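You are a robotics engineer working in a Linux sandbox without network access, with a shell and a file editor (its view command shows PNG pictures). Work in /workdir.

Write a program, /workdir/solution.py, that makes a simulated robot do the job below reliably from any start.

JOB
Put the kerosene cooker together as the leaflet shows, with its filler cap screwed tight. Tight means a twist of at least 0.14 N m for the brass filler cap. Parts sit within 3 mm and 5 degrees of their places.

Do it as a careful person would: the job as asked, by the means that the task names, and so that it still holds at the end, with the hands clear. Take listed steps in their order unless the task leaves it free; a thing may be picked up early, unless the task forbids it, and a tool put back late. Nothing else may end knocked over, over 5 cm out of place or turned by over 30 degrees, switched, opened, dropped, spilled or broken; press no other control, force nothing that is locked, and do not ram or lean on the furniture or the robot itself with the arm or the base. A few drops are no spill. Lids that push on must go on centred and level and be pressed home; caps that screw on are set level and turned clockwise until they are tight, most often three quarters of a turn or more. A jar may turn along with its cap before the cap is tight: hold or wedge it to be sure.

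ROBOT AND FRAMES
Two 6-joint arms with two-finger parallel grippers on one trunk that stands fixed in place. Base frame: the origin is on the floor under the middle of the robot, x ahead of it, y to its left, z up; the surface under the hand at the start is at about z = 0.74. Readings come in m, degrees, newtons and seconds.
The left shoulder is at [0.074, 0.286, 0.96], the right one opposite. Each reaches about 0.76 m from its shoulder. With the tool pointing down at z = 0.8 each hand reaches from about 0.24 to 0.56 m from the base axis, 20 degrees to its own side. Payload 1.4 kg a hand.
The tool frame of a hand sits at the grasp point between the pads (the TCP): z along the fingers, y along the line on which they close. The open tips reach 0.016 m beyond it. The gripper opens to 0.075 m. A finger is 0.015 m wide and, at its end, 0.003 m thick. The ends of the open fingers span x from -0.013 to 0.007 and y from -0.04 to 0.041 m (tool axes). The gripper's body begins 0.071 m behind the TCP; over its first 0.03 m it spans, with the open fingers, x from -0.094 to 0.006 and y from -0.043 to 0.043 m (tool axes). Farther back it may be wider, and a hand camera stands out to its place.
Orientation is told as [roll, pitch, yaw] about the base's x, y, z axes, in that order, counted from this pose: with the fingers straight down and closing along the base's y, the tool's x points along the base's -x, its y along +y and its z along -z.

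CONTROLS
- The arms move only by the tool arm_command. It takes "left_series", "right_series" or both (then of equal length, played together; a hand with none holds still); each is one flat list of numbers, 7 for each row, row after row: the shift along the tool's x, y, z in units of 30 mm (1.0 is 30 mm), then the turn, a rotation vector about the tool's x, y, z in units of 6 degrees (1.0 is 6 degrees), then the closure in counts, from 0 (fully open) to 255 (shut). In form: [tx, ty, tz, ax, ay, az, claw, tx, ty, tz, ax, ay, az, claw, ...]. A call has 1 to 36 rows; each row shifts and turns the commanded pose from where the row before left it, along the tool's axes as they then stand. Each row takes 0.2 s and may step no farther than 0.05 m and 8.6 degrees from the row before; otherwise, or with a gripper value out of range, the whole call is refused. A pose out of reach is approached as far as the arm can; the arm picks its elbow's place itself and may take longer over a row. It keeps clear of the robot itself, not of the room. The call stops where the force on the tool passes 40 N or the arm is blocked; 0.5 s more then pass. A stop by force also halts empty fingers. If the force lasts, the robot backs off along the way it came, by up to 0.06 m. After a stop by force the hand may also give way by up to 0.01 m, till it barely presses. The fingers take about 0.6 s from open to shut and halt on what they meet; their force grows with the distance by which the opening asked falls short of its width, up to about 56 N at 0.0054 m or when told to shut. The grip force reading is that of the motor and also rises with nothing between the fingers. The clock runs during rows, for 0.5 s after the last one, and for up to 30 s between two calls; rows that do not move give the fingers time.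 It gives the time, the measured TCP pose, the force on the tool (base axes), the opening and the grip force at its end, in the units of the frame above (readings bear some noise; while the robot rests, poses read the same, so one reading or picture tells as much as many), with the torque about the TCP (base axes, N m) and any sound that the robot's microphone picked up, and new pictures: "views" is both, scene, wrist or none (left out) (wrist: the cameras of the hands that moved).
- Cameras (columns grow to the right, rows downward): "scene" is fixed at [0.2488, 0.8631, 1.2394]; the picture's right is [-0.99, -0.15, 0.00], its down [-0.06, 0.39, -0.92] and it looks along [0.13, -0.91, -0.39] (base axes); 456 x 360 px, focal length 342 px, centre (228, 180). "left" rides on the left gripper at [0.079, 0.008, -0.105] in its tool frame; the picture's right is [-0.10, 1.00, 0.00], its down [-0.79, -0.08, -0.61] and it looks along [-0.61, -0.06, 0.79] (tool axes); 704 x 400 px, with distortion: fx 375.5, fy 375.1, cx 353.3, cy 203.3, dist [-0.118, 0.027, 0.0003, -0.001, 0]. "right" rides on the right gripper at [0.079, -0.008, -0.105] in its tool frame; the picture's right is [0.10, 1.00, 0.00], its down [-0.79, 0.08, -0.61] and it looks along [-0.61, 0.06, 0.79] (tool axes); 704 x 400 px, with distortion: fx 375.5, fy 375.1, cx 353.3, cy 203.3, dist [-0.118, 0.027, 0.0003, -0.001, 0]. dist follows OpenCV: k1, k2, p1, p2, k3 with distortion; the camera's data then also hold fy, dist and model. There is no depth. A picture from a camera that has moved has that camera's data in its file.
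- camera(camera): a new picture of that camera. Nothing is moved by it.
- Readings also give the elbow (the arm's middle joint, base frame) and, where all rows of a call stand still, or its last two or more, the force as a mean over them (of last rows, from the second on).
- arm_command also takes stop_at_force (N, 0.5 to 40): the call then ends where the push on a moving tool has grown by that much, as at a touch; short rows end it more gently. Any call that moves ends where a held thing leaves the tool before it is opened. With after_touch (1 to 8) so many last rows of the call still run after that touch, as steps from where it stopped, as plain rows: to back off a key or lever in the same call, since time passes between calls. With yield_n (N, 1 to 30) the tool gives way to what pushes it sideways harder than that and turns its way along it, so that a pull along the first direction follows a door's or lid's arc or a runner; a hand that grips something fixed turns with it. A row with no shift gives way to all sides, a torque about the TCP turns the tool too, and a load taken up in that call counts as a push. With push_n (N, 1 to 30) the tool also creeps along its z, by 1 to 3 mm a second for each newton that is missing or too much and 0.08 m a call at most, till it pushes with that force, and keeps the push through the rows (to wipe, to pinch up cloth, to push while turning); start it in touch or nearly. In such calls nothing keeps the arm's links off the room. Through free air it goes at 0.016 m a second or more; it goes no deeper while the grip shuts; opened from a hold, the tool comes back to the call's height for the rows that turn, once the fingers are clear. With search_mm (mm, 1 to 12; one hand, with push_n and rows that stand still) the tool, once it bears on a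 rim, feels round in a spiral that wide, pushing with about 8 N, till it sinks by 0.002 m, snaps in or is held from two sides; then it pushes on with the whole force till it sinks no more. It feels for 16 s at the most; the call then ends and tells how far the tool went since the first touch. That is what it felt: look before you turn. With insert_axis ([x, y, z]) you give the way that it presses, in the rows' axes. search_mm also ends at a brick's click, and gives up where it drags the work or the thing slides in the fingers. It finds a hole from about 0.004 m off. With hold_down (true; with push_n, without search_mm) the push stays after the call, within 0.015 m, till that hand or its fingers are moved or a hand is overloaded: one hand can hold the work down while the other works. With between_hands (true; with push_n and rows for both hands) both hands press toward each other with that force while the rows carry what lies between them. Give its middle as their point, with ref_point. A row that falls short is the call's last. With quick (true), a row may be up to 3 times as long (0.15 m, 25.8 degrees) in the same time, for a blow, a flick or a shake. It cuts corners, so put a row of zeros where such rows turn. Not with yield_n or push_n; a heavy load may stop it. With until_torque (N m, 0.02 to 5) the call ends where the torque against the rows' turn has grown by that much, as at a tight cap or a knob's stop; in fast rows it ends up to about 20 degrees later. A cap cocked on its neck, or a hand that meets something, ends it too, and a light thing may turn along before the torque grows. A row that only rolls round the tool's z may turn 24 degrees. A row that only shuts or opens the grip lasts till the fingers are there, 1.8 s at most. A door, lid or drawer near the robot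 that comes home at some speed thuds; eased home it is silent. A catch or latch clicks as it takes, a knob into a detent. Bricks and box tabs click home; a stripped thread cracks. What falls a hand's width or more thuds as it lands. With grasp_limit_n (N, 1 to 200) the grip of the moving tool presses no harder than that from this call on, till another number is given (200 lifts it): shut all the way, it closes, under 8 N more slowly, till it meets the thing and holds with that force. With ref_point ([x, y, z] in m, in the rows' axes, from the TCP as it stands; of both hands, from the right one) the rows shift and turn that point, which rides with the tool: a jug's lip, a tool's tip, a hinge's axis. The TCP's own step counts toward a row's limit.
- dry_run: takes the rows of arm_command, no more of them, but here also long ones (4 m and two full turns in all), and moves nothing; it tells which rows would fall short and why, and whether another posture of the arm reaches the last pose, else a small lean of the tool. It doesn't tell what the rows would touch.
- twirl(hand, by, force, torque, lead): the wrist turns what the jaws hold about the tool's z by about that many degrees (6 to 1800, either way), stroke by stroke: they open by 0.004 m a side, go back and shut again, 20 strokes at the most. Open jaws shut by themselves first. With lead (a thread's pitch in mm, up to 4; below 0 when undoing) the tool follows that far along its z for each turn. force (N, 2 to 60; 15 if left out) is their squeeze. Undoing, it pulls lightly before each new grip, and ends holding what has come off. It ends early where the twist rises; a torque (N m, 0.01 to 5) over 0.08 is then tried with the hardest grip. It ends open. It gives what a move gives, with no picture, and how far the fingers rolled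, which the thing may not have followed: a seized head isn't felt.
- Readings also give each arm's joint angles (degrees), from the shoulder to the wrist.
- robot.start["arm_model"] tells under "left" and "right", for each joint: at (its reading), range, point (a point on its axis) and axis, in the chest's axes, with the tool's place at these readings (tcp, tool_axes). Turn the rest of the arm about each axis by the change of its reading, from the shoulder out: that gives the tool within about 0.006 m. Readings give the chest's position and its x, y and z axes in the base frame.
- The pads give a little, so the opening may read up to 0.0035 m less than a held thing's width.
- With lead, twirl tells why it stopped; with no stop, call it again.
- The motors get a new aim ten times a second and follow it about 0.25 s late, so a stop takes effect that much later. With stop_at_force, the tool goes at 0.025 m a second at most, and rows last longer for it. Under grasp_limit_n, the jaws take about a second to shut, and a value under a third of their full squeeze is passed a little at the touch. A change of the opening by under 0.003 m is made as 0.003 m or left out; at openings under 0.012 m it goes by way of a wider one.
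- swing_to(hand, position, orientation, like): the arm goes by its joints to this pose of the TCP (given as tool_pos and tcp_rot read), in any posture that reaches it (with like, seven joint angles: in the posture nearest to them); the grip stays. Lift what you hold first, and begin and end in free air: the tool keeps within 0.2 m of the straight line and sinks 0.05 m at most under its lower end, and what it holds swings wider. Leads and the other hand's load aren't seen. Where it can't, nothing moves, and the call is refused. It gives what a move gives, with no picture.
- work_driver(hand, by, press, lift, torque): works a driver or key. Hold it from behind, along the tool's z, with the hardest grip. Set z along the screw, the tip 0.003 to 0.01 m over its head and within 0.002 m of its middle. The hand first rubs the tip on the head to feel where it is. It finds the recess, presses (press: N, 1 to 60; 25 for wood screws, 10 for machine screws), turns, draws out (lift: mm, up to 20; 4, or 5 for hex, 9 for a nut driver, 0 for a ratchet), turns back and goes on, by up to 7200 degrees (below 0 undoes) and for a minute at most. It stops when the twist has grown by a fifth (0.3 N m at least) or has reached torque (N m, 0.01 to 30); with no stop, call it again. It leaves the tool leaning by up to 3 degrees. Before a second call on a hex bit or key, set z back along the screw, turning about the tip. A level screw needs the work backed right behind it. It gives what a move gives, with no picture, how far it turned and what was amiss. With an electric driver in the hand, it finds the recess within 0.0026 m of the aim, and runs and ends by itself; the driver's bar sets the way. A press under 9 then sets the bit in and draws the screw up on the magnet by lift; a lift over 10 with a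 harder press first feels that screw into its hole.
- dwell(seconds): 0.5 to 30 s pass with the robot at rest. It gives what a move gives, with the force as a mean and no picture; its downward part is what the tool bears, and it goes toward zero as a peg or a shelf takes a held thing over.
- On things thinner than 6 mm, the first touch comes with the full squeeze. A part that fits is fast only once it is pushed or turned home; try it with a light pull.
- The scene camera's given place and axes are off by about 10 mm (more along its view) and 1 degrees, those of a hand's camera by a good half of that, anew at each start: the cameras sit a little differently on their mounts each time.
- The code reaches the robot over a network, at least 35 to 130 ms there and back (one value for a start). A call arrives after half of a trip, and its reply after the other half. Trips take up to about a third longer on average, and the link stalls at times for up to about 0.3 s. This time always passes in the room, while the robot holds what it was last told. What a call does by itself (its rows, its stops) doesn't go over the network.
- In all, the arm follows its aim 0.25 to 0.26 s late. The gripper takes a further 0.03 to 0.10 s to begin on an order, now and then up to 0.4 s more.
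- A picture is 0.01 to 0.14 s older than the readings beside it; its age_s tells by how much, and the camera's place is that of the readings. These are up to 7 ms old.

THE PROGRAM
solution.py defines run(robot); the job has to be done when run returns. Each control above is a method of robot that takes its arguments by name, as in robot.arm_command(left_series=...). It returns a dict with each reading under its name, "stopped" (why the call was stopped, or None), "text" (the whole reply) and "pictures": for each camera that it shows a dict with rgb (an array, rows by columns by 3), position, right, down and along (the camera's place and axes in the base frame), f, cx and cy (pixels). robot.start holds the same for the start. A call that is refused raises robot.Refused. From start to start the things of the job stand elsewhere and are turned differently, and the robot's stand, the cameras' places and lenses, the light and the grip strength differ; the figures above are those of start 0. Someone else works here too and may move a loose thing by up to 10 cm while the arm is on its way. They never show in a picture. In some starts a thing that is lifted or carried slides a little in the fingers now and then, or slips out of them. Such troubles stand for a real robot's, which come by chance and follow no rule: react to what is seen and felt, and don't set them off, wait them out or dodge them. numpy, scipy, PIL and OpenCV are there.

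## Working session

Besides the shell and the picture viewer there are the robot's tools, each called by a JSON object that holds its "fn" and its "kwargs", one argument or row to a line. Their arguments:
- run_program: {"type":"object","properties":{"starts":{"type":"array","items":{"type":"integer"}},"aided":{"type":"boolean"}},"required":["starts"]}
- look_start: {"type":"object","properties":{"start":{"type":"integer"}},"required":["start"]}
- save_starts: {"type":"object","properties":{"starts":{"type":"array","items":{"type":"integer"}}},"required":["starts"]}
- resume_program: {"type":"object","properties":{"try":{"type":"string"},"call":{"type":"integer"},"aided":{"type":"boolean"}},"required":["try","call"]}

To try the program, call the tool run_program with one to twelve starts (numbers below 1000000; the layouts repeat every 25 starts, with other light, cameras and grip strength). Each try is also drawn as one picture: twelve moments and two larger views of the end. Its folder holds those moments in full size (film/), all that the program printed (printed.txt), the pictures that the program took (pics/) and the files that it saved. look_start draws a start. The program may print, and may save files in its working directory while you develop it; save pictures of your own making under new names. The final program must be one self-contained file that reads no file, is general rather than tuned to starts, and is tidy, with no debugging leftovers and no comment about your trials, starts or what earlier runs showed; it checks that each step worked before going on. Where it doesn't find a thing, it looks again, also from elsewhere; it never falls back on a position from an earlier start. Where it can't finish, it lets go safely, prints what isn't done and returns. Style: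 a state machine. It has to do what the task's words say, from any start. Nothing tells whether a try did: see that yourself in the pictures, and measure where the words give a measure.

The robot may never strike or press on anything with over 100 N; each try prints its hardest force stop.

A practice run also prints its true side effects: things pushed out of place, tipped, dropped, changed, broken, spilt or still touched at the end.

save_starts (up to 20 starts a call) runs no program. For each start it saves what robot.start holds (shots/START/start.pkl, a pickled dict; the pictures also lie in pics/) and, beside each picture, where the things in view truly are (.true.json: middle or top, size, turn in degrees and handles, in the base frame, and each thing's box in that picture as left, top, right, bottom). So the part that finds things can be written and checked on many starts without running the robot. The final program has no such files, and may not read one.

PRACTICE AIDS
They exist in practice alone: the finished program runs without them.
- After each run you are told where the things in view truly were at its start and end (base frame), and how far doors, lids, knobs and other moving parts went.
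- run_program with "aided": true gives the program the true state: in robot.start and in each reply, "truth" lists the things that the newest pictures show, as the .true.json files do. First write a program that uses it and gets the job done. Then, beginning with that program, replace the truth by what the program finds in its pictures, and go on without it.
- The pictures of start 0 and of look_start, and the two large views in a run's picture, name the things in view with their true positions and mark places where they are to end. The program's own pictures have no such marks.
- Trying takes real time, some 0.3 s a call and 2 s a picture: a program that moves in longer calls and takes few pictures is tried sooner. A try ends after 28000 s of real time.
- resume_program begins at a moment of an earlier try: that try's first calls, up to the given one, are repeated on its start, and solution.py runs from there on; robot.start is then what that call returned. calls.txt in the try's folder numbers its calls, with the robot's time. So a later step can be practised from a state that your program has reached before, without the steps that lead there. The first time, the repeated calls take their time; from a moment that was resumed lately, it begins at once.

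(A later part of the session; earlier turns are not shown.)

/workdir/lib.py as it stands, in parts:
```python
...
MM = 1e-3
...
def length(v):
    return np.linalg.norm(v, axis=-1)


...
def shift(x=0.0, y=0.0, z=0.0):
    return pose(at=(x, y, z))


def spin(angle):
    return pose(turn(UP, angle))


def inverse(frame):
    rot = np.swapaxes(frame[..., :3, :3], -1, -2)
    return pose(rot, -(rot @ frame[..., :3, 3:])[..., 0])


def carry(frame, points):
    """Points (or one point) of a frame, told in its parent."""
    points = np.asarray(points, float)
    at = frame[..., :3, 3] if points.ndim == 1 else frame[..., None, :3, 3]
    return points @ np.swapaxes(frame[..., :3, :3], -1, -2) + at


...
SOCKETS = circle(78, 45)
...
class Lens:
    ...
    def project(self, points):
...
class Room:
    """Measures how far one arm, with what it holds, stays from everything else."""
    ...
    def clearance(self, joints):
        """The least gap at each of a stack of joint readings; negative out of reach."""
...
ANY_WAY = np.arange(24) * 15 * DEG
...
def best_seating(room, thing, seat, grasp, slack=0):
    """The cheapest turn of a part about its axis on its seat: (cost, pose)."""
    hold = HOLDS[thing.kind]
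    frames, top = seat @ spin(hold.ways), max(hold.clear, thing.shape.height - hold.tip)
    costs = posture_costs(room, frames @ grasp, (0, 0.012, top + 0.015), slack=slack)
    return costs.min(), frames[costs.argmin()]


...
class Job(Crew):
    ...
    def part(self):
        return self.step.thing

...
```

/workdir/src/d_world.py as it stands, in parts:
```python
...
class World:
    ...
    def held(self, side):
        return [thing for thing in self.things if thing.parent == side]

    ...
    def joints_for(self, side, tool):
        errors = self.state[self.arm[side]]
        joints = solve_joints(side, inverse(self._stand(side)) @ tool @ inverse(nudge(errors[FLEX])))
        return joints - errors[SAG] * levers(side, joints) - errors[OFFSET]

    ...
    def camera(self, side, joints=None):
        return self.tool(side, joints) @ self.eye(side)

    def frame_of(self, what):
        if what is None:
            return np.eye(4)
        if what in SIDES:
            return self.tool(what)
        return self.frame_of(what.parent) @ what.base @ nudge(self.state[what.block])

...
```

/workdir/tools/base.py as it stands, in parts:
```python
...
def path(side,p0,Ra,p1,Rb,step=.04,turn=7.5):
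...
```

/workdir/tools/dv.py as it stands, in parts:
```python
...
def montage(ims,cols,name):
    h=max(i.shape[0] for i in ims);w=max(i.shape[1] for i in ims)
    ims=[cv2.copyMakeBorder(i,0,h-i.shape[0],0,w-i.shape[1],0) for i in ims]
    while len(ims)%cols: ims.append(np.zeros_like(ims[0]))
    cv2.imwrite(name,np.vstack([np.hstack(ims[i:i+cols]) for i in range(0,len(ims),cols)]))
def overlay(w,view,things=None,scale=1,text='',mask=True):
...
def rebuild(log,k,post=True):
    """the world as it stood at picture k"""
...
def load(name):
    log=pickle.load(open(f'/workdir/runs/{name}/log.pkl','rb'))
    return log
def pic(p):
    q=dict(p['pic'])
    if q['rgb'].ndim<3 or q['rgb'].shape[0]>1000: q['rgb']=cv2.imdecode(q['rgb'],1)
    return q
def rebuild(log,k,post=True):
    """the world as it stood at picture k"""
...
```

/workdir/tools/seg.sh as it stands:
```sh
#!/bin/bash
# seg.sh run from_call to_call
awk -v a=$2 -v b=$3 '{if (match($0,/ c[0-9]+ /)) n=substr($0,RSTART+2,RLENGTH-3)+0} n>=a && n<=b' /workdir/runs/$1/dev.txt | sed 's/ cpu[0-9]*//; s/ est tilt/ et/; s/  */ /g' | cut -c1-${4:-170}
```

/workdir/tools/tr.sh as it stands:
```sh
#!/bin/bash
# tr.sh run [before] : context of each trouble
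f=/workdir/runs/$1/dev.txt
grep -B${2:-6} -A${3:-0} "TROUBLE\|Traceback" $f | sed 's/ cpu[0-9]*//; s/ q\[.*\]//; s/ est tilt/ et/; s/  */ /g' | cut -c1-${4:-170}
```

```bash
cd /workdir; tools/seg.sh 018_start2 468 487 150| grep -v lost; echo; tools/seg.sh 018_start18 560 576 150 | grep -v lost; echo; tools/seg.sh 018_start18 660 665 150; echo;  tools/seg.sh 018_start7 488 510 150 | grep -v lost; echo; tools/seg.sh 018_start0 484 504 150 | cut -c1-130 | head -12
```

```text
 p135 c468 l w15.5 t48 b58 i45 o42 l36 l28 JAC50 off 1.1 -0.2 0.5 | true [ 0. 0. 144.] tilt 0 yaw -122.0 err [-0.1 -0.8 -0.2] et 0.5
 p136 c469 r w0.0 t42 b76 c49 b59 i21 o29 JAC47 off 0.6 -0.5 0.3 | true [ 0. 0. 144.] tilt 0 yaw -122.0 err [ 0.4 -0.3 -0.5] et 0.3
approach [leg] c469 t1179 left q[-28.4 23.9 80.5 46.9 88.4 4.1]
 p137 c474 l w28.4 l29 | true [ 347.5 -140. 75. ] tilt 0 yaw -90.0 err [-1.1 -2.7 0.7] et 0.1
 TROUBLE the leg is not where it was
recover [leg] c474 t1192 left q[-67.1 52.7 39. 36.2 94. 6. ]
seek [leg] c474 t1192 left q[-67.1 52.7 39. 36.2 94. 6. ] leg
approach [leg] c482 t1212 left q[ 32.3 -7.2 107.6 64.7 92.1 7.6]
 p140 c486 l w28.4 l24 | true [ 347.5 -140. 75. ] tilt 0 yaw -90.0 err [-1. -3. 0.6] et 0.1
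 TROUBLE the leg is not where it was
recover [leg] c486 t1228 left q[-67.4 53.2 39.5 35. 94.6 6.2]
seek [leg] c486 t1228 left q[-67.4 53.2 39.5 35. 94.6 6.2] leg

 p171 c563 r w28.1 t42 b62 b48 j44 l23 l13 l8 s41 LEG23 | true [ 348.4 -134.9 75. ] tilt 0 yaw -90.0 err [-0.1 -3.3 0.8] et 0.1
 p172 c566 r w28.1 t43 b61 b56 j49 l21 l15 l20 s44 LEG30 | true [ 348.4 -134.9 75. ] tilt 0 yaw -90.0 err [-0.1 -3.3 0.8] et 0.1
 TROUBLE the leg is not where it was
recover [leg] c566 t1408 right q[ 6.6 -27.5 145.7 14.8 93.2 4.4]
seek [leg] c566 t1408 right q[ 6.6 -27.5 145.7 14.8 93.2 4.4] leg
approach [leg] c572 t1422 right q[ 7. -14.1 132.2 22.1 86.9 67. ]
 p175 c575 r w28.1 t42 b62 b55 j41 l21 l9 l8 s39 | true [ 348.4 -134.9 75. ] tilt 0 yaw -90.0 err [-0.2 -3.2 0.6] et 0.2
 TROUBLE the leg is not where it was
recover [leg] c575 t1430 right q[ 7.3 -29.2 134.1 27.1 93. 5. ]
seek [leg] c575 t1430 right q[ 7.3 -29.2 134.1 27.1 93. 5. ] leg

 p204 c664 l w28.1 | true [347.2 -65. 75. ] tilt 0 yaw -90.0 err [ 0. -3. 0.8] et 0.1
 TROUBLE the leg is not where it was
recover [leg] c664 t1644 left q[-58.1 52. 46.6 18.1 91.3 4.8]
seek [leg] c664 t1644 left q[-58.1 52. 46.6 18.1 91.3 4.8] leg

 p138 c492 l w27.8 l-2 l4 | true [346. -71. 75.] tilt 0 yaw -90.0 err [1.4 1.1 0.7] et 0.1
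 TROUBLE the leg is not where it was
recover [leg] c492 t1261 left q[-52.9 48. 48.2 33.1 96.9 3.5]
seek [leg] c492 t1261 left q[-52.9 48. 48.2 33.1 96.9 3.5] leg
approach [leg] c499 t1279 left q[ 31.8 -6.8 106.4 65.2 91.9 7.3]
 p141 c503 l w27.8 l13 l10 LEG34 | true [346. -71. 75.] tilt 0 yaw -90.0 err [ 1.1 -0.3 0.8] et 0.2
 p142 c507 l w27.8 LEG40 l30 l32 | true [346. -71. 75.] tilt 0 yaw -90.0 err [1.3 1.6 0.8] et 1.7

pick [leg] c484 t1262 right q[-19.2 27.5 90.6 49.7 88.4 -3.3]
 p133 c485 r w27.7 b68 LEG48 l23 s52 | true [345. -5. 75.] tilt 0 yaw -90.0 err [1. 1.8 0.6] et 0.2
 p134 c489 r w11.8 b68 l21 s51 LEG45 | true [344. -6. 104.] tilt 0 yaw -90.0 err [ 0.2 -2.4 -1.3] et 3.5
carry_over [leg] c489 t1271 right q[-19.1 26.6 85.4 56.3 88.3 -3.2]
put_aside [leg] c489 t1271 right q[-19.1 26.6 85.4 56.3 88.3 -3.2]
 p135 c491 r w11.8 t47 b60 c60 b65 o40 j54 l29 l32 s54 LEG65 | true [220. -95. 105.] tilt 4 yaw -75.0 err [ 0.6 1.7 -0.6] et 4.0
seek [leg] c497 t1295 right q[ -0.2 0.8 113.2 54.5 88.5 0.1] leg
 p136 c500 r w0.0 t45 b64 c60 b60 i29 o51 j51 l11 l10 l38 s44 leg lost: [([0.495, -0.025, 0.882], 0), ([0.496, -0.135, 0.882], 1),
 p137 c504 r w0.0 t43 b53 c33 b61 j56 l-2 s42 leg lost: [([0.495, -0.025, 0.882], 0), ([0.496, -0.135, 0.882], 1), ([0.262, -0.272
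approach [leg] c504 t1312 right q[-36.8 -26.5 125.1 64.2 76.7 -65.3]
 TROUBLE no grasp takes the leg to its place
recover [leg] c504 t1312 right q[-36.8 -26.5 125.1 64.2 76.7 -65.3]
```

```bash
cd /workdir/tools; cat > r6.py <<'E'
# r6.py run:k ... : small overlays
from dv import *
ims=[];logs={}
for a in sys.argv[1:]:
    r,k=a.split(':');k=int(k)
    if r not in logs: logs={r:load(r)}
    w,v,sc=rebuild(logs[r],k);ims.append(overlay(w,v,text=f'{r[-7:]} {k} '+' '.join('%s%.0f'%(t.kind[0],100*s) for t,s in sc.items())))
montage(ims,2,'/workdir/v/a.png')
E
OMP_NUM_THREADS=1 python3 r6.py 018_start2:137 018_start18:172 018_start18:204 018_start7:138
```

```text
(no output)
```

View /workdir/v/a.png

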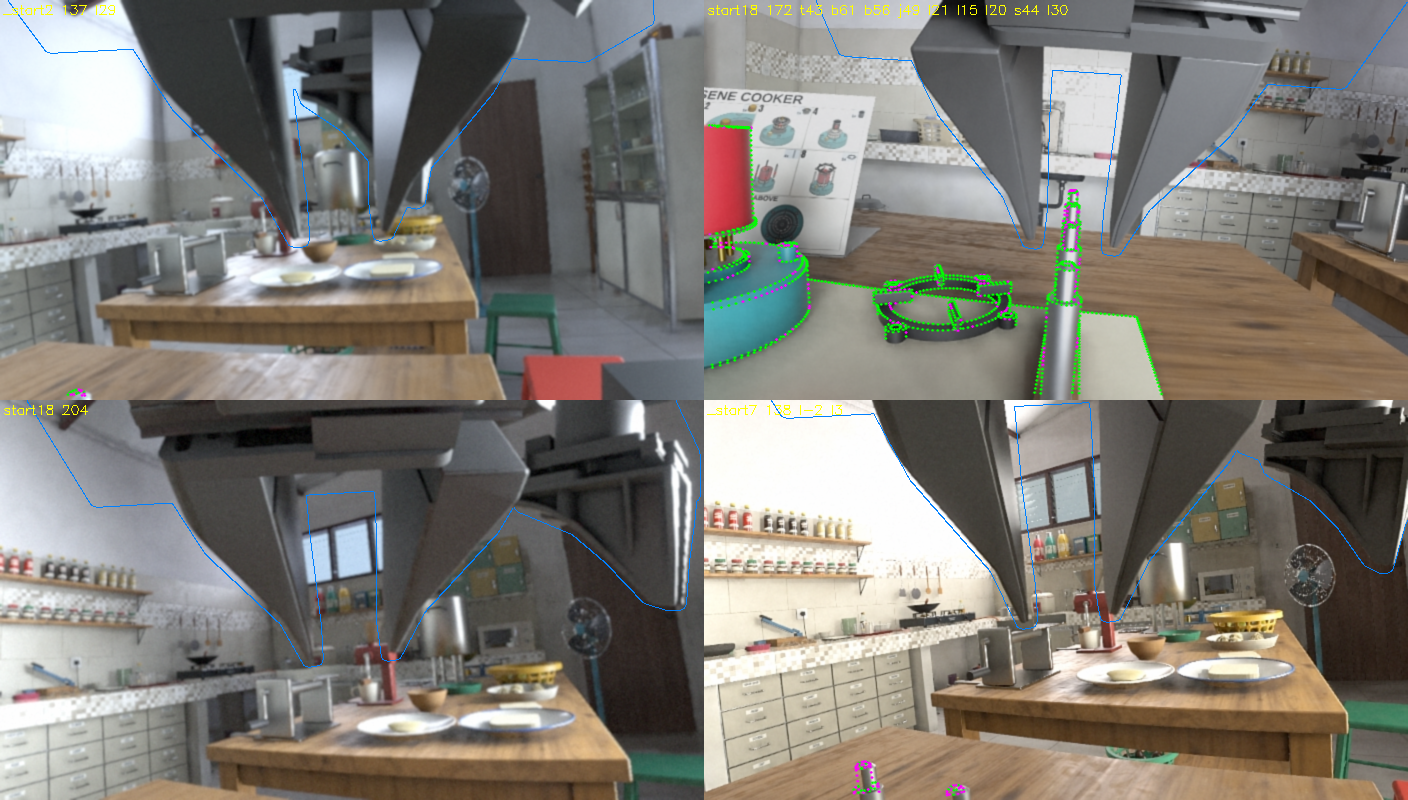

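```bash
cd /workdir/tools; cat > /tmp/x.py <<'E'
import sys;sys.path.insert(0,'/workdir/tools')
from dv import *
log=load('018_start0');w,v,sc=rebuild(log,134);part=w.held('right')[0];tank=w.things[0]
print(inverse(part.base)*[1,1,1,1e3])
room=Room(w,'right',.028,skip=[part],alone=True)
for x,y,_ in SOCKETS:
    seat=w.frame_of(tank)@shift(x*MM,y*MM,.057);T=seat@spin(ANY_WAY)@inverse(part.base)
    print(seat[:3,3])
    for h in(0,.05):
        q=w.joints_for('right',shift(z=h)@T);print(np.round(room.clearance(q)*1e3).astype(int))
E
OMP_NUM_THREADS=1 python3 /tmp/x.py; cd ..; tools/seg.sh 018_start1 38 100 165
```

```text
[[  -0.26   -0.97    0.04   -1.07]
 [  -0.95    0.26    0.18   -5.07]
 [  -0.18    0.01   -0.98  132.27]
 [   0.      0.      0.   1000.  ]]
[ 0.5  -0.14  0.81]
[    7     7     7     7     6     6     6     6     6 -1000 -1000 -1000 -1000 -1000 -1000 -1000 -1000 -1000 -1000 -1000     5     6     6     6]
[-1000 -1000 -1000 -1000 -1000 -1000 -1000 -1000 -1000 -1000 -1000 -1000 -1000 -1000 -1000 -1000 -1000 -1000 -1000 -1000 -1000 -1000 -1000 -1000]
[ 0.5  -0.03  0.81]
[-1000 -1000 -1000 -1000 -1000 -1000 -1000 -1000 -1000 -1000 -1000 -1000 -1000 -1000 -1000 -1000 -1000 -1000 -1000 -1000 -1000 -1000 -1000 -1000]
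[-1000 -1000 -1000 -1000 -1000 -1000 -1000 -1000 -1000 -1000 -1000 -1000 -1000 -1000 -1000 -1000 -1000 -1000 -1000 -1000 -1000 -1000 -1000 -1000]
[ 0.39 -0.03  0.81]
[    8     6     6     7     9     7     7     8    11    14    19    14 -1000 -1000 -1000 -1000 -1000 -1000 -1000 -1000 -1000    11    15    11]
[   69    39    38    38    36    36    36    36    37 -1000 -1000 -1000 -1000 -1000 -1000 -1000 -1000 -1000 -1000 -1000 -1000 -1000 -1000    69]
[ 0.39 -0.14  0.81]
[    6     6     8    11    14    10     7     5     5     7     8 -1000 -1000 -1000 -1000 -1000 -1000 -1000 -1000 -1000     7     7     9     7]
[   38    39    78    78    78    78    78    39    38    37    36 -1000 -1000 -1000 -1000 -1000 -1000 -1000 -1000 -1000    36    36    36    38]
 p11 c39 r w0.0 
seek [cap] c40 t59 left q[ 33.7 -8. 106.7 67.1 91.8 8.8] cap
 p12 c43 r w0.0 t54 b47 l25 l27 s42 cap lost: [([0.498, -0.443, 0.75], 180)]
approach [cap] c43 t94 left q[ 33.7 -8.1 106.9 67. 91.8 8.7]
 p13 c46 r w44.2 b45 s50 CAP50 l49 l45 | true [430.3 -13.5 -2. ] tilt 180 yaw -146.0 err [-0.1 0.8 0.8] et 0.0
 p14 c49 r w44.2 b56 CAP50 l41 s31 | true [430.3 -13.5 -2. ] tilt 180 yaw -146.0 err [-0.1 0.7 0.7] et 0.1
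pick [cap] c53 t131 right q[-17.9 53.5 75.2 41.2 91.6 3.4]
 p15 c54 r w44.2 b61 CAP48 l32 s49 | true [430.3 -13.5 -2. ] tilt 180 yaw -146.0 err [-0.1 0.7 0.7] et 0.1
 p16 c58 r w25.6 b53 l36 l39 s43 CAP54 | true [430.3 -13.5 29. ] tilt 180 yaw -147.0 err [-0.3 1.5 -0.3] et 0.1
carry_over [cap] c58 t140 right q[-17.8 51. 72.4 46.8 91.6 3.3]
 p17 c62 r w25.6 t45 b78 s54 b45 i45 o46 j75 CAP62 off 6.7 43.8 0.9 | true [ 3.2 -70. 118. ] tilt 178 yaw -83.0 err [-0.3 -0.2 0.8] et 0.9
 p18 c68 l w0.0 l16 l19 l18 s20 t39 b38 CAP21 l21 off 0.3 15.4 0.2 | true [ -0.7 -76. 89. ] tilt 179 yaw -82.0 err [0.5 0.2 1.4] et 0.2
 p19 c72 l w0.0 t39 b42 l20 l27 l26 s32 CAP18 j53 off 0.1 15.0 0.2 | true [ -0.7 -77. 89. ] tilt 179 yaw -82.0 err [0.8 1. 1. ] et 0.2
 p20 c75 l w0.0 t36 b32 j52 l15 l13 s14 CAP26 l14 off 0.3 15.0 0.1 | true [ -0.7 -77. 89. ] tilt 179 yaw -82.0 err [0.8 0.8 1. ] et 0.1
 TROUBLE the cap and its seat do not both show
recover [cap] c75 t186 right q[37.6 51. 58. 60.3 89.3 -5.8]
carry_over [cap] c75 t186 right q[37.6 51. 58. 60.3 89.3 -5.8]
 p21 c79 r w25.6 t53 b78 b44 i47 s42 CAP56 off 2.7 28.4 2.0 | true [ 0.4 -78. 102. ] tilt 179 yaw -82.0 err [ 0.4 -0.2 1.4] et 2.0
 p22 c85 l w0.0 t44 b39 l42 s37 CAP31 off 1.7 13.1 0.1 | true [ -0.7 -77. 87. ] tilt 178 yaw -82.0 err [ 0.6 -0.7 1.1] et 0.1
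 p23 c89 l w0.0 t34 b46 CAP21 l28 l39 s61 j49 b52 off 1.6 13.3 0.1 | true [ -0.7 -77. 87. ] tilt 178 yaw -82.0 err [ 0.5 -0.6 1.3] et 0.1
 p24 c92 l w0.0 t40 b48 CAP40 j58 l23 l15 l12 l14 s29 b56 off 1.3 12.9 0.3 | true [ -0.7 -77. 87. ] tilt 178 yaw -82.0 err [ 0.1 -0.2 0.9] et 0.3
align [cap] c92 t230 right q[37.8 49.4 61.2 57.3 89.8 -5.9]
 p25 c96 r w25.6 t53 b75 b45 CAP55 off 2.8 8.1 0.3 | true [ 1.4 -78. 82. ] tilt 179 yaw -82.0 err [ 0. -0.5 1.1] et 0.3
 p26 c97 l w0.0 t41 b47 CAP40 b57 j59 l23 l25 l20 l13 s36 off 3.0 8.3 0.3 | true [ 1.4 -78. 82. ] tilt 179 yaw -82.0 err [ 0.1 -0.6 1.3] et 0.3
```

```bash
cd /workdir/tools; cat > /tmp/x.py <<'E'
import sys;sys.path.insert(0,'/workdir/tools')
from dv import *
log=load('018_start0');w,v,sc=rebuild(log,134);part=w.held('right')[0];tank=w.things[0]
room=Room(w,'right',.028,skip=[part],alone=True)
print([best_seating(room,part,w.frame_of(tank)@shift(x*MM,y*MM,.057),inverse(part.base),1)[0] for x,y,_ in SOCKETS],[ (t.kind,w.frame_of(t)[:3,3]) for t in w.things if t.kind=='leg'])
ims=[]
for r,ks in (('018_start1',(12,13,14,16,18,19,20,22)),('018_start0',(12,13,14,16,18)),('018_start18',(12,13,14,15,16))):
    log=load(r)
    for k in ks:
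        w,v,sc=rebuild(log,k);T=[t for t in log['pics'][k]['truth'] if 'filler' in t['name']]
        cap=w.things[2];c=carry(w.frame_of(cap),cap.shape.middle) if cap.base is not None else np.array(T[0]['centre'])
        p=v.lens.project(carry(inverse(v.camera),c));s=int(375*.06/length(c-v.camera[:3,3]))
        im=cv2.resize(cv2.getRectSubPix(pic(log['pics'][k])['rgb'],(s,s),tuple(map(float,p))),(220,220),interpolation=cv2.INTER_CUBIC)[::-1,::-1,::-1].copy()
        cv2.putText(im,f'{r[-2:]} {k} {sc.get(cap,0):.2f}',(3,14),0,.45,(0,255,255),1);ims.append(im)
montage(ims,6,'/workdir/v/a.png')
E
OMP_NUM_THREADS=1 python3 /tmp/x.py
```

```text
[np.float64(inf), np.float64(inf), np.float64(0.3012801674582557), np.float64(0.004238682421566478)] [('leg', array([ 0.5 , -0.03,  0.81])), ('leg', array([ 0.5 , -0.14,  0.81])), ('leg', array([ 0.43, -0.43,  0.78])), ('leg', array([ 0.5 , -0.43,  0.75]))]
```

View /workdir/v/a.png

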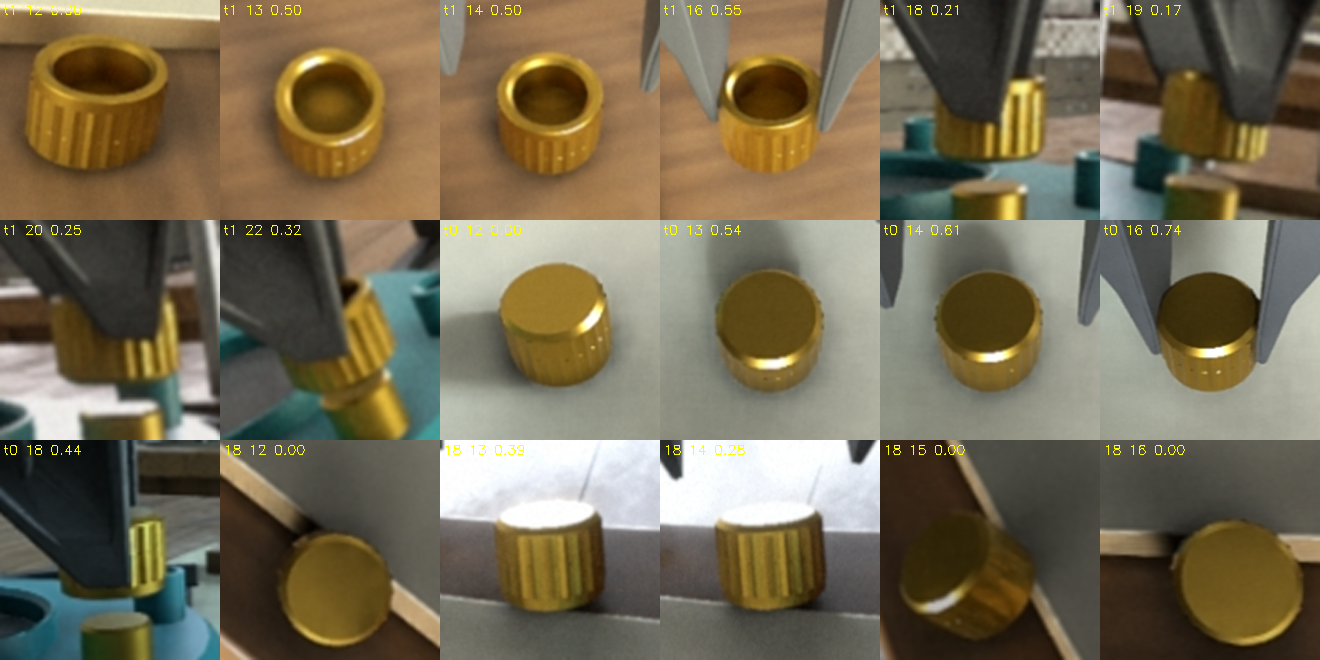

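```bash
cd /workdir/tools; cat > /tmp/x.py <<'E'
import sys;sys.path.insert(0,'/workdir/tools')
from dv import *
log=load('018_start0');w,v,sc=rebuild(log,135,False);part=w.held('right')[0];tank=w.things[0]
room=Room(w,'right',.028,skip=[part],alone=True)
print(inverse(part.base)*[1,1,1,1e3])
print([best_seating(room,part,w.frame_of(tank)@shift(x*MM,y*MM,.057),inverse(part.base),1)[0] for x,y,_ in SOCKETS])
print([(t.kind,(w.frame_of(t)[:3,3]*1e3).round()) for t in w.things])
E
OMP_NUM_THREADS=1 python3 /tmp/x.py; cd ..; grep -n "^[a-z].*\[leg\]" runs/018_start0/dev.txt | head -22 | cut -c1-100
```

```text
[[  -0.26   -0.97    0.03    0.49]
 [  -0.96    0.26    0.1     4.89]
 [  -0.11    0.     -0.99  131.9 ]
 [   0.      0.      0.   1000.  ]]
[np.float64(inf), np.float64(inf), np.float64(inf), np.float64(0.2612576852784288)]
[('tank', array([442., -83., 752.])), ('board', array([402., -83., 752.])), ('cap', array([365., -82., 813.])), ('burner', array([441., -83., 807.])), ('inner sleeve', array([441., -83., 851.])), ('outer sleeve', array([441., -83., 850.])), ('jacket', array([442., -84., 851.])), ('leg', array([498., -29., 809.])), ('leg', array([ 496., -139.,  810.])), ('leg', array([ 341., -303.,  783.])), ('leg', array([ 503., -430.,  754.])), ('support', array([ 551., -302.,  751.]))]
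143:approach [leg] c359 t936 cpu127 right q[22.3 12.  96.5 33.9 83.6 -5.9]
146:pick [leg] c368 t964 cpu129 right q[-29.2 -16.3 141.7  24.4  89.8   1.1]
149:carry_over [leg] c373 t973 cpu130 right q[-28.8 -18.1 135.6  32.7  89.7   1.3]
152:align [leg] c384 t1003 cpu134 right q[32.6 37.1 60.6 52.3 89.9  3.6]
161:lower [leg] c404 t1053 cpu141 right q[32.4 35.6 63.4 50.  89.7  3.4]
164:release [leg] c409 t1066 cpu143 right q[32.5 36.1 66.9 46.4 89.8  3.1]
165:check [leg] c412 t1075 cpu143 right q[32.6 38.2 51.9 59.4 90.1  3. ]
168:approach [leg] c414 t1075 cpu145 right q[32.6 38.2 51.8 59.4 90.   2.9]
171:pick [leg] c426 t1114 cpu146 right q[-23.    5.6 120.2  32.2  91.6   7.4]
174:carry_over [leg] c431 t1122 cpu147 right q[-22.8   3.2 115.5  39.2  91.5   7.5]
178:align [leg] c443 t1156 cpu153 right q[20.8 32.1 67.5 58.  90.4  6.5]
187:lower [leg] c463 t1206 cpu160 right q[20.7 32.3 68.  57.5 90.5  6.6]
190:release [leg] c468 t1217 cpu161 right q[20.7 32.  71.9 53.8 90.4  6.4]
191:check [leg] c471 t1226 cpu161 right q[20.7 33.  59.  65.7 90.3  6.4]
194:approach [leg] c473 t1226 cpu163 right q[20.6 33.1 58.9 65.7 90.2  6.3]
197:pick [leg] c484 t1262 cpu164 right q[-19.2  27.5  90.6  49.7  88.4  -3.3]
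200:carry_over [leg] c489 t1271 cpu166 right q[-19.1  26.6  85.4  56.3  88.3  -3.2]
201:put_aside [leg] c489 t1271 cpu166 right q[-19.1  26.6  85.4  56.3  88.3  -3.2]
203:seek [leg] c497 t1295 cpu167 right q[ -0.2   0.8 113.2  54.5  88.5   0.1] leg
206:approach [leg] c504 t1312 cpu177 right q[-36.8 -26.5 125.1  64.2  76.7 -65.3]
208:recover [leg] c504 t1312 cpu178 right q[-36.8 -26.5 125.1  64.2  76.7 -65.3]
209:approach [leg] c504 t1312 cpu178 right q[-36.8 -26.5 125.1  64.2  76.7 -65.3]
```

```bash
cd /workdir; tools/seg.sh 018_start2 44 112 130 | grep -v "lost" | head -30; echo; tools/seg.sh 018_start3 226 310 160| head -34; echo; tools/tr.sh 018_start4 3 0 130; tools/tr.sh 018_start11 3 0 130
```

```text
 p13 c46 r w43.6 b60 s35 CAP52 l40 | true [412. 85. 10.] tilt 0 yaw -47.0 err [-0.4 2.9 0.4] et 0.1
 p14 c48 r w43.6 b54 CAP52 s54 l44 | true [412. 85. 10.] tilt 0 yaw -47.0 err [-0.3 2.9 0.3] et 0.1
pick [cap] c51 t122 right q[-8. 62.8 55.1 57.1 91. -3. ]
 p15 c52 r w43.6 b52 CAP55 l43 s49 | true [412. 85. 10.] tilt 0 yaw -47.0 err [-0.3 2.9 0.2] et 0.1
 p16 c56 r w25.6 b55 l43 s51 CAP63 | true [411. 85. 39.] tilt 0 yaw -47.0 err [-0.1 3. -0.4] et 0.2
carry_over [cap] c56 t130 right q[-8. 60.7 52.4 62. 91.1 -3.2]
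 p17 c61 r w25.6 t47 b74 CAP73 b39 o22 j57 off 3.8 43.1 1.2 | true [ -1. -72. 118.] tilt 1 yaw 61.0 err [ 0.6 -0.4 0.1] et 1.2
 p18 c67 l w0.0 t28 b37 b20 l19 l20 l34 s23 j42 off 1.0 16.7 0.3 | true [ -2. -75. 91.] tilt 1 yaw 62.0 err [ 1.5 -0.2 0.7] et 0.3
 TROUBLE the left arm is held up
recover [cap] c70 t170 right q[ 54.7 50.1 60.3 63.8 90.2 -49.7]
carry_over [cap] c70 t170 right q[ 54.7 50.1 60.3 63.8 90.2 -49.7]
 p19 c74 r w25.6 t36 b72 b35 j53 CAP73 off 3.8 36.1 0.2 | true [ -4. -78. 111.] tilt 1 yaw 48.0 err [0.8 0.1 0.1] et 0.2
 p20 c78 l w0.0 b39 l27 l10 s31 t37 b37 CAP30 off 0.1 14.9 0.1 | true [ -0. -75. 89.] tilt 1 yaw 47.0 err [-0.1 -0.9 0.9] et 0.1
 p21 c81 l w0.0 t34 b37 CAP36 b31 l20 l41 l6 l22 s32 j39 off 0.5 14.8 0.2 | true [ -0. -75. 89.] tilt 1 yaw 47.0 err [-0.2 -0.5 0.
align [cap] c81 t200 right q[ 53.5 52.6 56.2 65.6 90.4 -35.4]
 p22 c84 r w25.6 t43 b73 b38 j55 CAP60 off 0.9 9.9 0.0 | true [ -0. -76. 85.] tilt 1 yaw 47.0 err [ 0.8 -0.4 -0.1] et 0.0
 p23 c85 l w0.0 t34 b38 CAP36 b32 j44 l18 l39 l13 l26 s34 off 1.0 10.1 0.1 | true [ -0. -76. 85.] tilt 1 yaw 47.0 err [ 0.9 -0.5 0
 p24 c89 r w25.6 t44 b75 b35 j58 CAP60 off 1.5 8.9 0.2 | true [ 1. -76. 84.] tilt 1 yaw 47.0 err [ 0.3 -0.6 -0.1] et 0.2
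 p25 c90 l w0.0 t34 b37 CAP30 b32 j48 l18 l35 l10 l29 s37 off 1.6 9.1 0.2 | true [ -0. -76. 84.] tilt 1 yaw 47.0 err [ 1.5 -0.6 0.
 p26 c94 r w25.6 t43 b76 b38 j55 CAP58 off 0.7 11.1 0.2 | true [ -0. -76. 86.] tilt 1 yaw 47.0 err [ 0.7 -0.1 0.1] et 0.2
 p27 c95 l w0.0 t35 b37 CAP40 b31 j50 l20 l36 l11 l26 s38 off 5.8 9.0 6.9 | true [ -0. -76. 86.] tilt 1 yaw 47.0 err [ 6.9 0.8 -2.
 p28 c99 r w25.6 t39 b71 b37 j54 CAP40 off 6.3 11.8 0.9 | true [ -6. -78. 87.] tilt 6 yaw 46.0 err [ 0.1 0.1 -0.2] et 0.9
 p29 c100 l w0.0 t33 b36 CAP23 b31 j47 l21 l44 l8 l25 s40 off 6.3 11.8 0.9 | true [ -6. -78. 87.] tilt 6 yaw 46.0 err [ 0.1 0.1 -0
 TROUBLE the left arm is held up
recover [cap] c103 t264 right q[ 55.7 63.8 36.9 79.3 94.4 -33. ]
carry_over [cap] c103 t264 right q[ 55.7 63.8 36.9 79.3 94.4 -33. ]
 p30 c107 r w25.6 t48 b72 b39 j53 o37 CAP61 off 2.0 30.3 6.8 | true [ 1. -76. 106.] tilt 7 yaw 76.0 err [-0.1 -0.7 -0.8] et 6.8
 p31 c112 l w0.0 t41 b44 b32 l15 l22 l24 s24 j54 CAP43 off 1.4 14.8 0.3 | true [ -0. -76. 90.] tilt 0 yaw 77.0 err [ 1.3 -0.1 -0.2
align [cap] c112 t290 right q[ 55.5 48.2 64.4 62.7 90.5 -64. ]

recover [cap] c232 t605 right q[ 23.1 32. 98.1 46.5 89.6 -36.2]
take_cap [cap] c233 t609 right q[ 23.3 29.5 94.6 53.4 88.9 -36.1]
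 strokes right pitch 0 first -15 span 105
 p48 c237 r w44.5 t41 b70 s37 CAP56 off 0.3 -4.3 0.3 | true [ -0.2 -75.5 70. ] tilt 0 yaw 25.0 err [-0. -0.7 0.7] et 0.3
 p49 c239 r w44.5 t43 b72 CAP59 s40 off 0.3 -4.3 0.3 | true [ -0.2 -75.5 70. ] tilt 0 yaw 25.0 err [ 0. -0.7 0.7] et 0.3
 p50 c246 l w0.0 t46 b60 j49 l33 l30 s32 off 0.3 -4.3 0.3 | true [ -0.2 -75.5 70. ] tilt 0 yaw 25.0 err [ 0.1 -0.7 0.7] et 0.3
 p51 c254 l w0.0 t47 b69 CAP41 l28 l27 l12 off 0.2 -4.4 0.4 | true [ -0.2 -75.5 70. ] tilt 0 yaw 25.0 err [ 0.1 -0.6 0.6] et 0.4
 p52 c261 l w0.0 b69 l14 l32 l36 l27 t45 CAP37 off 0.4 -4.4 0.4 | true [ -0.2 -75.5 70. ] tilt 0 yaw 25.0 err [ 0.2 -0.8 0.6] et 0.4
 stroke c262 sq28 [0.04, 0.0, 0.11]
 p53 c274 l w0.0 b66 l27 l41 l25 t45 CAP40 off 0.4 -4.4 0.4 | true [ -0.2 -75.5 70. ] tilt 0 yaw 24.0 err [ 0.2 -0.8 0.6] et 0.4
 stroke c275 sq50 [0.29, 0.19, 0.1, 0.16, 0.19, 0.31, 0.48, 0.41]
 p54 c277 r w43.5 t43 b54 l48 l55 CAP53 off 0.3 -4.5 0.6 | true [ -0.2 -75.5 70. ] tilt 0 yaw 24.0 err [ 0.1 -0.6 0.5] et 0.6
 p55 c278 l w0.0 t46 b69 CAP37 l9 l26 l43 l32 off 0.4 -4.2 0.7 | true [ -0.2 -75.5 70. ] tilt 0 yaw 24.0 err [ 0.3 -0.8 0.8] et 0.7
approach [burner] c278 t711 right q[ 24.6 19.2 115.6 45. 89.2 -117.7]
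 p56 c282 l w32.1 b74 i37 o56 j59 BUR48 | true [ 69.5 492.2 39. ] tilt 0 yaw -64.0 err [-5.6 1.2 0.6] et 0.3
 p57 c285 l w32.1 b78 BUR52 i41 o49 j58 | true [ 69.5 492.2 39. ] tilt 0 yaw -64.0 err [-5.7 1.3 0.6] et 0.2
pick [burner] c287 t744 left q[ 14.1 13.5 126.5 17.2 92.7 7.4]
 p58 c288 l w32.1 b81 BUR48 i37 o53 j65 | true [ 69.5 492.2 39. ] tilt 0 yaw -64.0 err [-5.7 1.3 0.6] et 0.2
 p59 c292 l w13.2 b79 i43 o53 j56 BUR51 | true [ 71.4 491. 68. ] tilt 0 yaw -65.0 err [-6. 1.3 0.9] et 0.3
carry_over [burner] c292 t752 left q[ 14.1 10.1 122.8 24.3 93.1 7.5]
 STOP 293 stopped in row 6 (left hand): the held thing left the tool; the commanded pose is now the measured one
 TROUBLE the burner slipped out of the fingers
recover [burner] c293 t755 left q[ 14.1 4. 112.4 39.7 93. 7.4]
seek [burner] c293 t755 left q[ 14.1 4. 112.4 39.7 93. 7.4] burner
 p60 c296 l w0.0 b75 i30 j60 burner lost: [([0.392, 0.374, 0.791], 0)]
 p61 c299 l w0.0 t23 b68 i28 o53 j73 s26 burner lost: [([0.392, 0.374, 0.791], 0)]
approach [burner] c299 t767 left q[ 18.3 -11.4 136.9 20.4 89.4 51.6]
 p62 c302 l w32.1 b77 i41 o36 j57 BUR48 | true [ 69.1 489.2 39. ] tilt 0 yaw -69.0 err [-5.5 0.9 0.9] et 0.1
 p63 c304 l w32.1 b73 BUR50 i43 o35 j57 | true [ 69.1 489.2 39. ] tilt 0 yaw -69.0 err [-5.5 1. 0.8] et 0.0
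pick [burner] c306 t789 left q[ 13.2 13.4 126.1 17.5 90.1 -1. ]
 p64 c307 l w32.1 b74 BUR49 i43 o35 j56 | true [ 69.1 489.2 39. ] tilt 0 yaw -69.0 err [-5.5 1. 0.8] et 0.0

 p144 c500 l w0.0 t43 b57 b62 j52 LEG35 l28 l23 s44 l38 off 2.1 17.2 1.4 | true [ 57.2 53. 149. ] tilt 0 yaw -61.0 err [-2.5 1.5 -
 p145 c503 l w0.0 t33 b77 b22 j54 l45 off 2.2 17.2 1.4 | true [ 57.2 53. 149. ] tilt 0 yaw -61.0 err [-2.4 1.4 -1.3] et 1.4
 p146 c508 l w0.0 t46 b70 b61 j55 l18 LEG19 s51 off 2.0 17.3 1.3 | true [ 57.2 53. 149. ] tilt 0 yaw -61.0 err [-2.4 1.5 -1.2] et 
 TROUBLE the leg and its seat do not both show
--
 p148 c518 l w0.0 t46 b63 b60 j50 l43 LEG32 l23 s42 off 1.7 23.0 0.3 | true [ 55.1 55. 154. ] tilt 1 yaw -61.0 err [-0.8 1.3 -0.5]
 p149 c521 l w0.0 t39 b69 c51 b52 i49 o52 j52 l42 LEG30 s48 off 2.1 23.4 0.2 | true [ 55.1 56. 154. ] tilt 1 yaw -61.0 err [-1.1 0
 p150 c525 l w0.0 t47 b73 c71 b65 j47 LEG29 s44 off 2.6 23.8 0.3 | true [ 55.1 56. 155. ] tilt 1 yaw -61.0 err [-1.4 0.8 -0.7] et 
 TROUBLE the leg and its seat do not both show
--
 p194 c676 r w0.0 o42 j51 l25 l17 l33 SUP42 off 1.1 23.2 0.1 | true [ 1. 1. 226.] tilt 0 yaw 88.0 err [-0.2 -0.3 0.2] et 0.1
 p195 c680 r w0.0 b69 i30 o53 j46 l27 l28 l35 SUP37 off 1.6 23.2 0.2 | true [ 1. 1. 226.] tilt 0 yaw 88.0 err [-0.2 0.2 0.2] et 0.
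 p196 c683 r w0.0 b77 o47 j46 l30 l22 l23 SUP35 off 1.8 23.1 0.2 | true [ 1. 1. 226.] tilt 0 yaw 88.0 err [-0.2 0.5 0.1] et 0.2
 TROUBLE the support and its seat do not both show
 p130 c476 l w0.0 t39 b63 b51 i25 o45 j39 l29 l10 s34 LEG21 off 1.1 20.3 0.2 | true [ 55. 56. 150.] tilt 0 yaw -61.0 err [0.4 0.1 
 p131 c479 l w0.0 t40 b56 c47 b50 j39 l30 l18 l23 s37 LEG25 off 1.1 20.4 0.2 | true [ 55. 56. 150.] tilt 0 yaw -61.0 err [0.4 0.1 
 p132 c483 l w0.0 t42 b70 c58 b64 j53 l3 LEG8 off 1.2 20.5 0.2 | true [ 55. 56. 150.] tilt 0 yaw -61.0 err [0.5 0.2 1. ] et 0.2
 TROUBLE the leg and its seat do not both show
```

```bash
cd /workdir; for s in 0 2 3 4 7 11 18; do echo "== $s: $(grep "stroke\|STOP" runs/018_start$s/dev.txt | sed 's/   stroke c[0-9]* //; s/0\././g; s/,//g' | cut -c1-60 | tr '\n' ' ')"; done; tools/seg.sh 018_start3 196 232 120
```

```text
== 0:   strokes right pitch 0 first -255 span 135 sq28 [-.03 .01 .0] sq28 [.01 -.01 .02] sq28 [.04 .03 .02] sq28 [.02 .01 .07] sq28 [.01 .01 .02] sq28 [.01 .03 .03] sq28 [.03 .01 .05] sq28 [.04 .01 .18] sq44 [.17 .13 .23 .42 .46 .37 .26 .27] 
== 2:   strokes left pitch 0 first -330 span 135 sq28 [.01 .04 .04] sq28 [-.01 .02 .01] sq28 [.06 .05 .0] sq28 [.04 .02 -.04] sq28 [.02 .04 .03] sq28 [.02 .07 -.06] sq28 [.0 .03 -.01] sq28 [.03 .03 .1] sq28 [.23] sq44 [.25 .2 .29 .28 .33 .2 .19 .18] 
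== 3:   strokes right pitch 0 first -15 span 105 sq28 [.03 .02 .02] sq28 [.05 .02 .03] sq28 [.02 .03 .02] sq28 [.03 .03 .02] sq28 [.03 .03 .01] sq28 [-.01 .01 .04] sq28 [.01 .01 .01] sq28 [.07 .05 .02] sq28 [.04 .01 .0] sq28 [.02 .06 -.02] sq28 [.17] sq44 [.15 .17 .16 .12 .22 .13 .17 .26]   STOP 231 stopped in row 5 (right hand): the held thing lef   strokes right pitch 0 first -15 span 105 sq28 [.04 .0 .11] sq50 [.29 .19 .1 .16 .19 .31 .48 .41]   STOP 293 stopped in row 6 (left hand): the held thing left 
== 4:   strokes left pitch 0 first -330 span 135 sq28 [.04 .02 .04] sq28 [.01 .0 -.02] sq28 [.02 .04 .02] sq28 [.04 .04 .0] sq28 [.04 .05 .08] sq28 [.0 .04 .02] sq28 [.02 .04 .01] sq28 [.02 .04 .19] sq44 [.2 .19 .21 .1 .14 .22 .35 .34] 
== 7:   strokes left pitch 0 first -315 span 135 sq28 [.06 .02 .02] sq28 [.05 .03 .0] sq28 [.04 .06 .05] sq28 [.04 -.03 .02] sq28 [.06 .03 .05] sq28 [.05 .01 .01] sq28 [.04 .05 .05] sq28 [.03 .09 .07] sq28 [.26] sq44 [.33 .27 .3 .26 .27 .24 .19 .2] 
== 11:   strokes right pitch 0 first -255 span 135 sq28 [.04 .03 .03] sq28 [.02 -.01 .05] sq28 [.05 .03 .03] sq28 [.04 -.01 .01] sq28 [.0 .08 .03] sq28 [.0 .05 .05] sq28 [.05 .07 .0] sq28 [.05 .03 .18] sq44 [.22 .21 .24 .34 .3 .29 .2 .18] 
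== 18:   strokes left pitch 0 first -315 span 150 sq28 [.02 .0 .03] sq28 [.02 -.02 .02] sq28 [-.01 .02 .03] sq28 [.0 -.02 .02] sq28 [-.01 .0 -.01] sq28 [.04 -.01 .07] sq28 [.08 .02 .06] sq28 [.2] sq44 [.14 .2 .36 .42 .44 .33 .29 .25] 
 p45 c202 l w0.0 t42 b68 l36 l40 s35 CAP17 off 0.2 0.3 0.2 | true [ -0.3 -76.5 71. ] tilt 0 yaw 57.0 err [0.2 0.4 4.3] e
 stroke c203 sq28 [0.02, 0.06, -0.02]
 p46 c208 l w0.0 b67 l31 l41 s36 t43 off 0.2 0.3 0.2 | true [ -0.3 -76.5 71. ] tilt 0 yaw 37.0 err [0.2 0.4 4.3] et 0.2
 stroke c209 sq28 [0.17]
 p47 c221 l w0.0 b66 l32 l40 s35 t42 CAP42 off 0.2 -4.2 0.5 | true [ -0.3 -76.5 70. ] tilt 0 yaw 25.0 err [0.2 0.6 0.8] 
 stroke c222 sq44 [0.15, 0.17, 0.16, 0.12, 0.22, 0.13, 0.17, 0.26]
 STOP 231 stopped in row 5 (right hand): the held thing left the tool; the commanded pose is now the measured one
recover [cap] c232 t605 right q[ 23.1 32. 98.1 46.5 89.6 -36.2]
```

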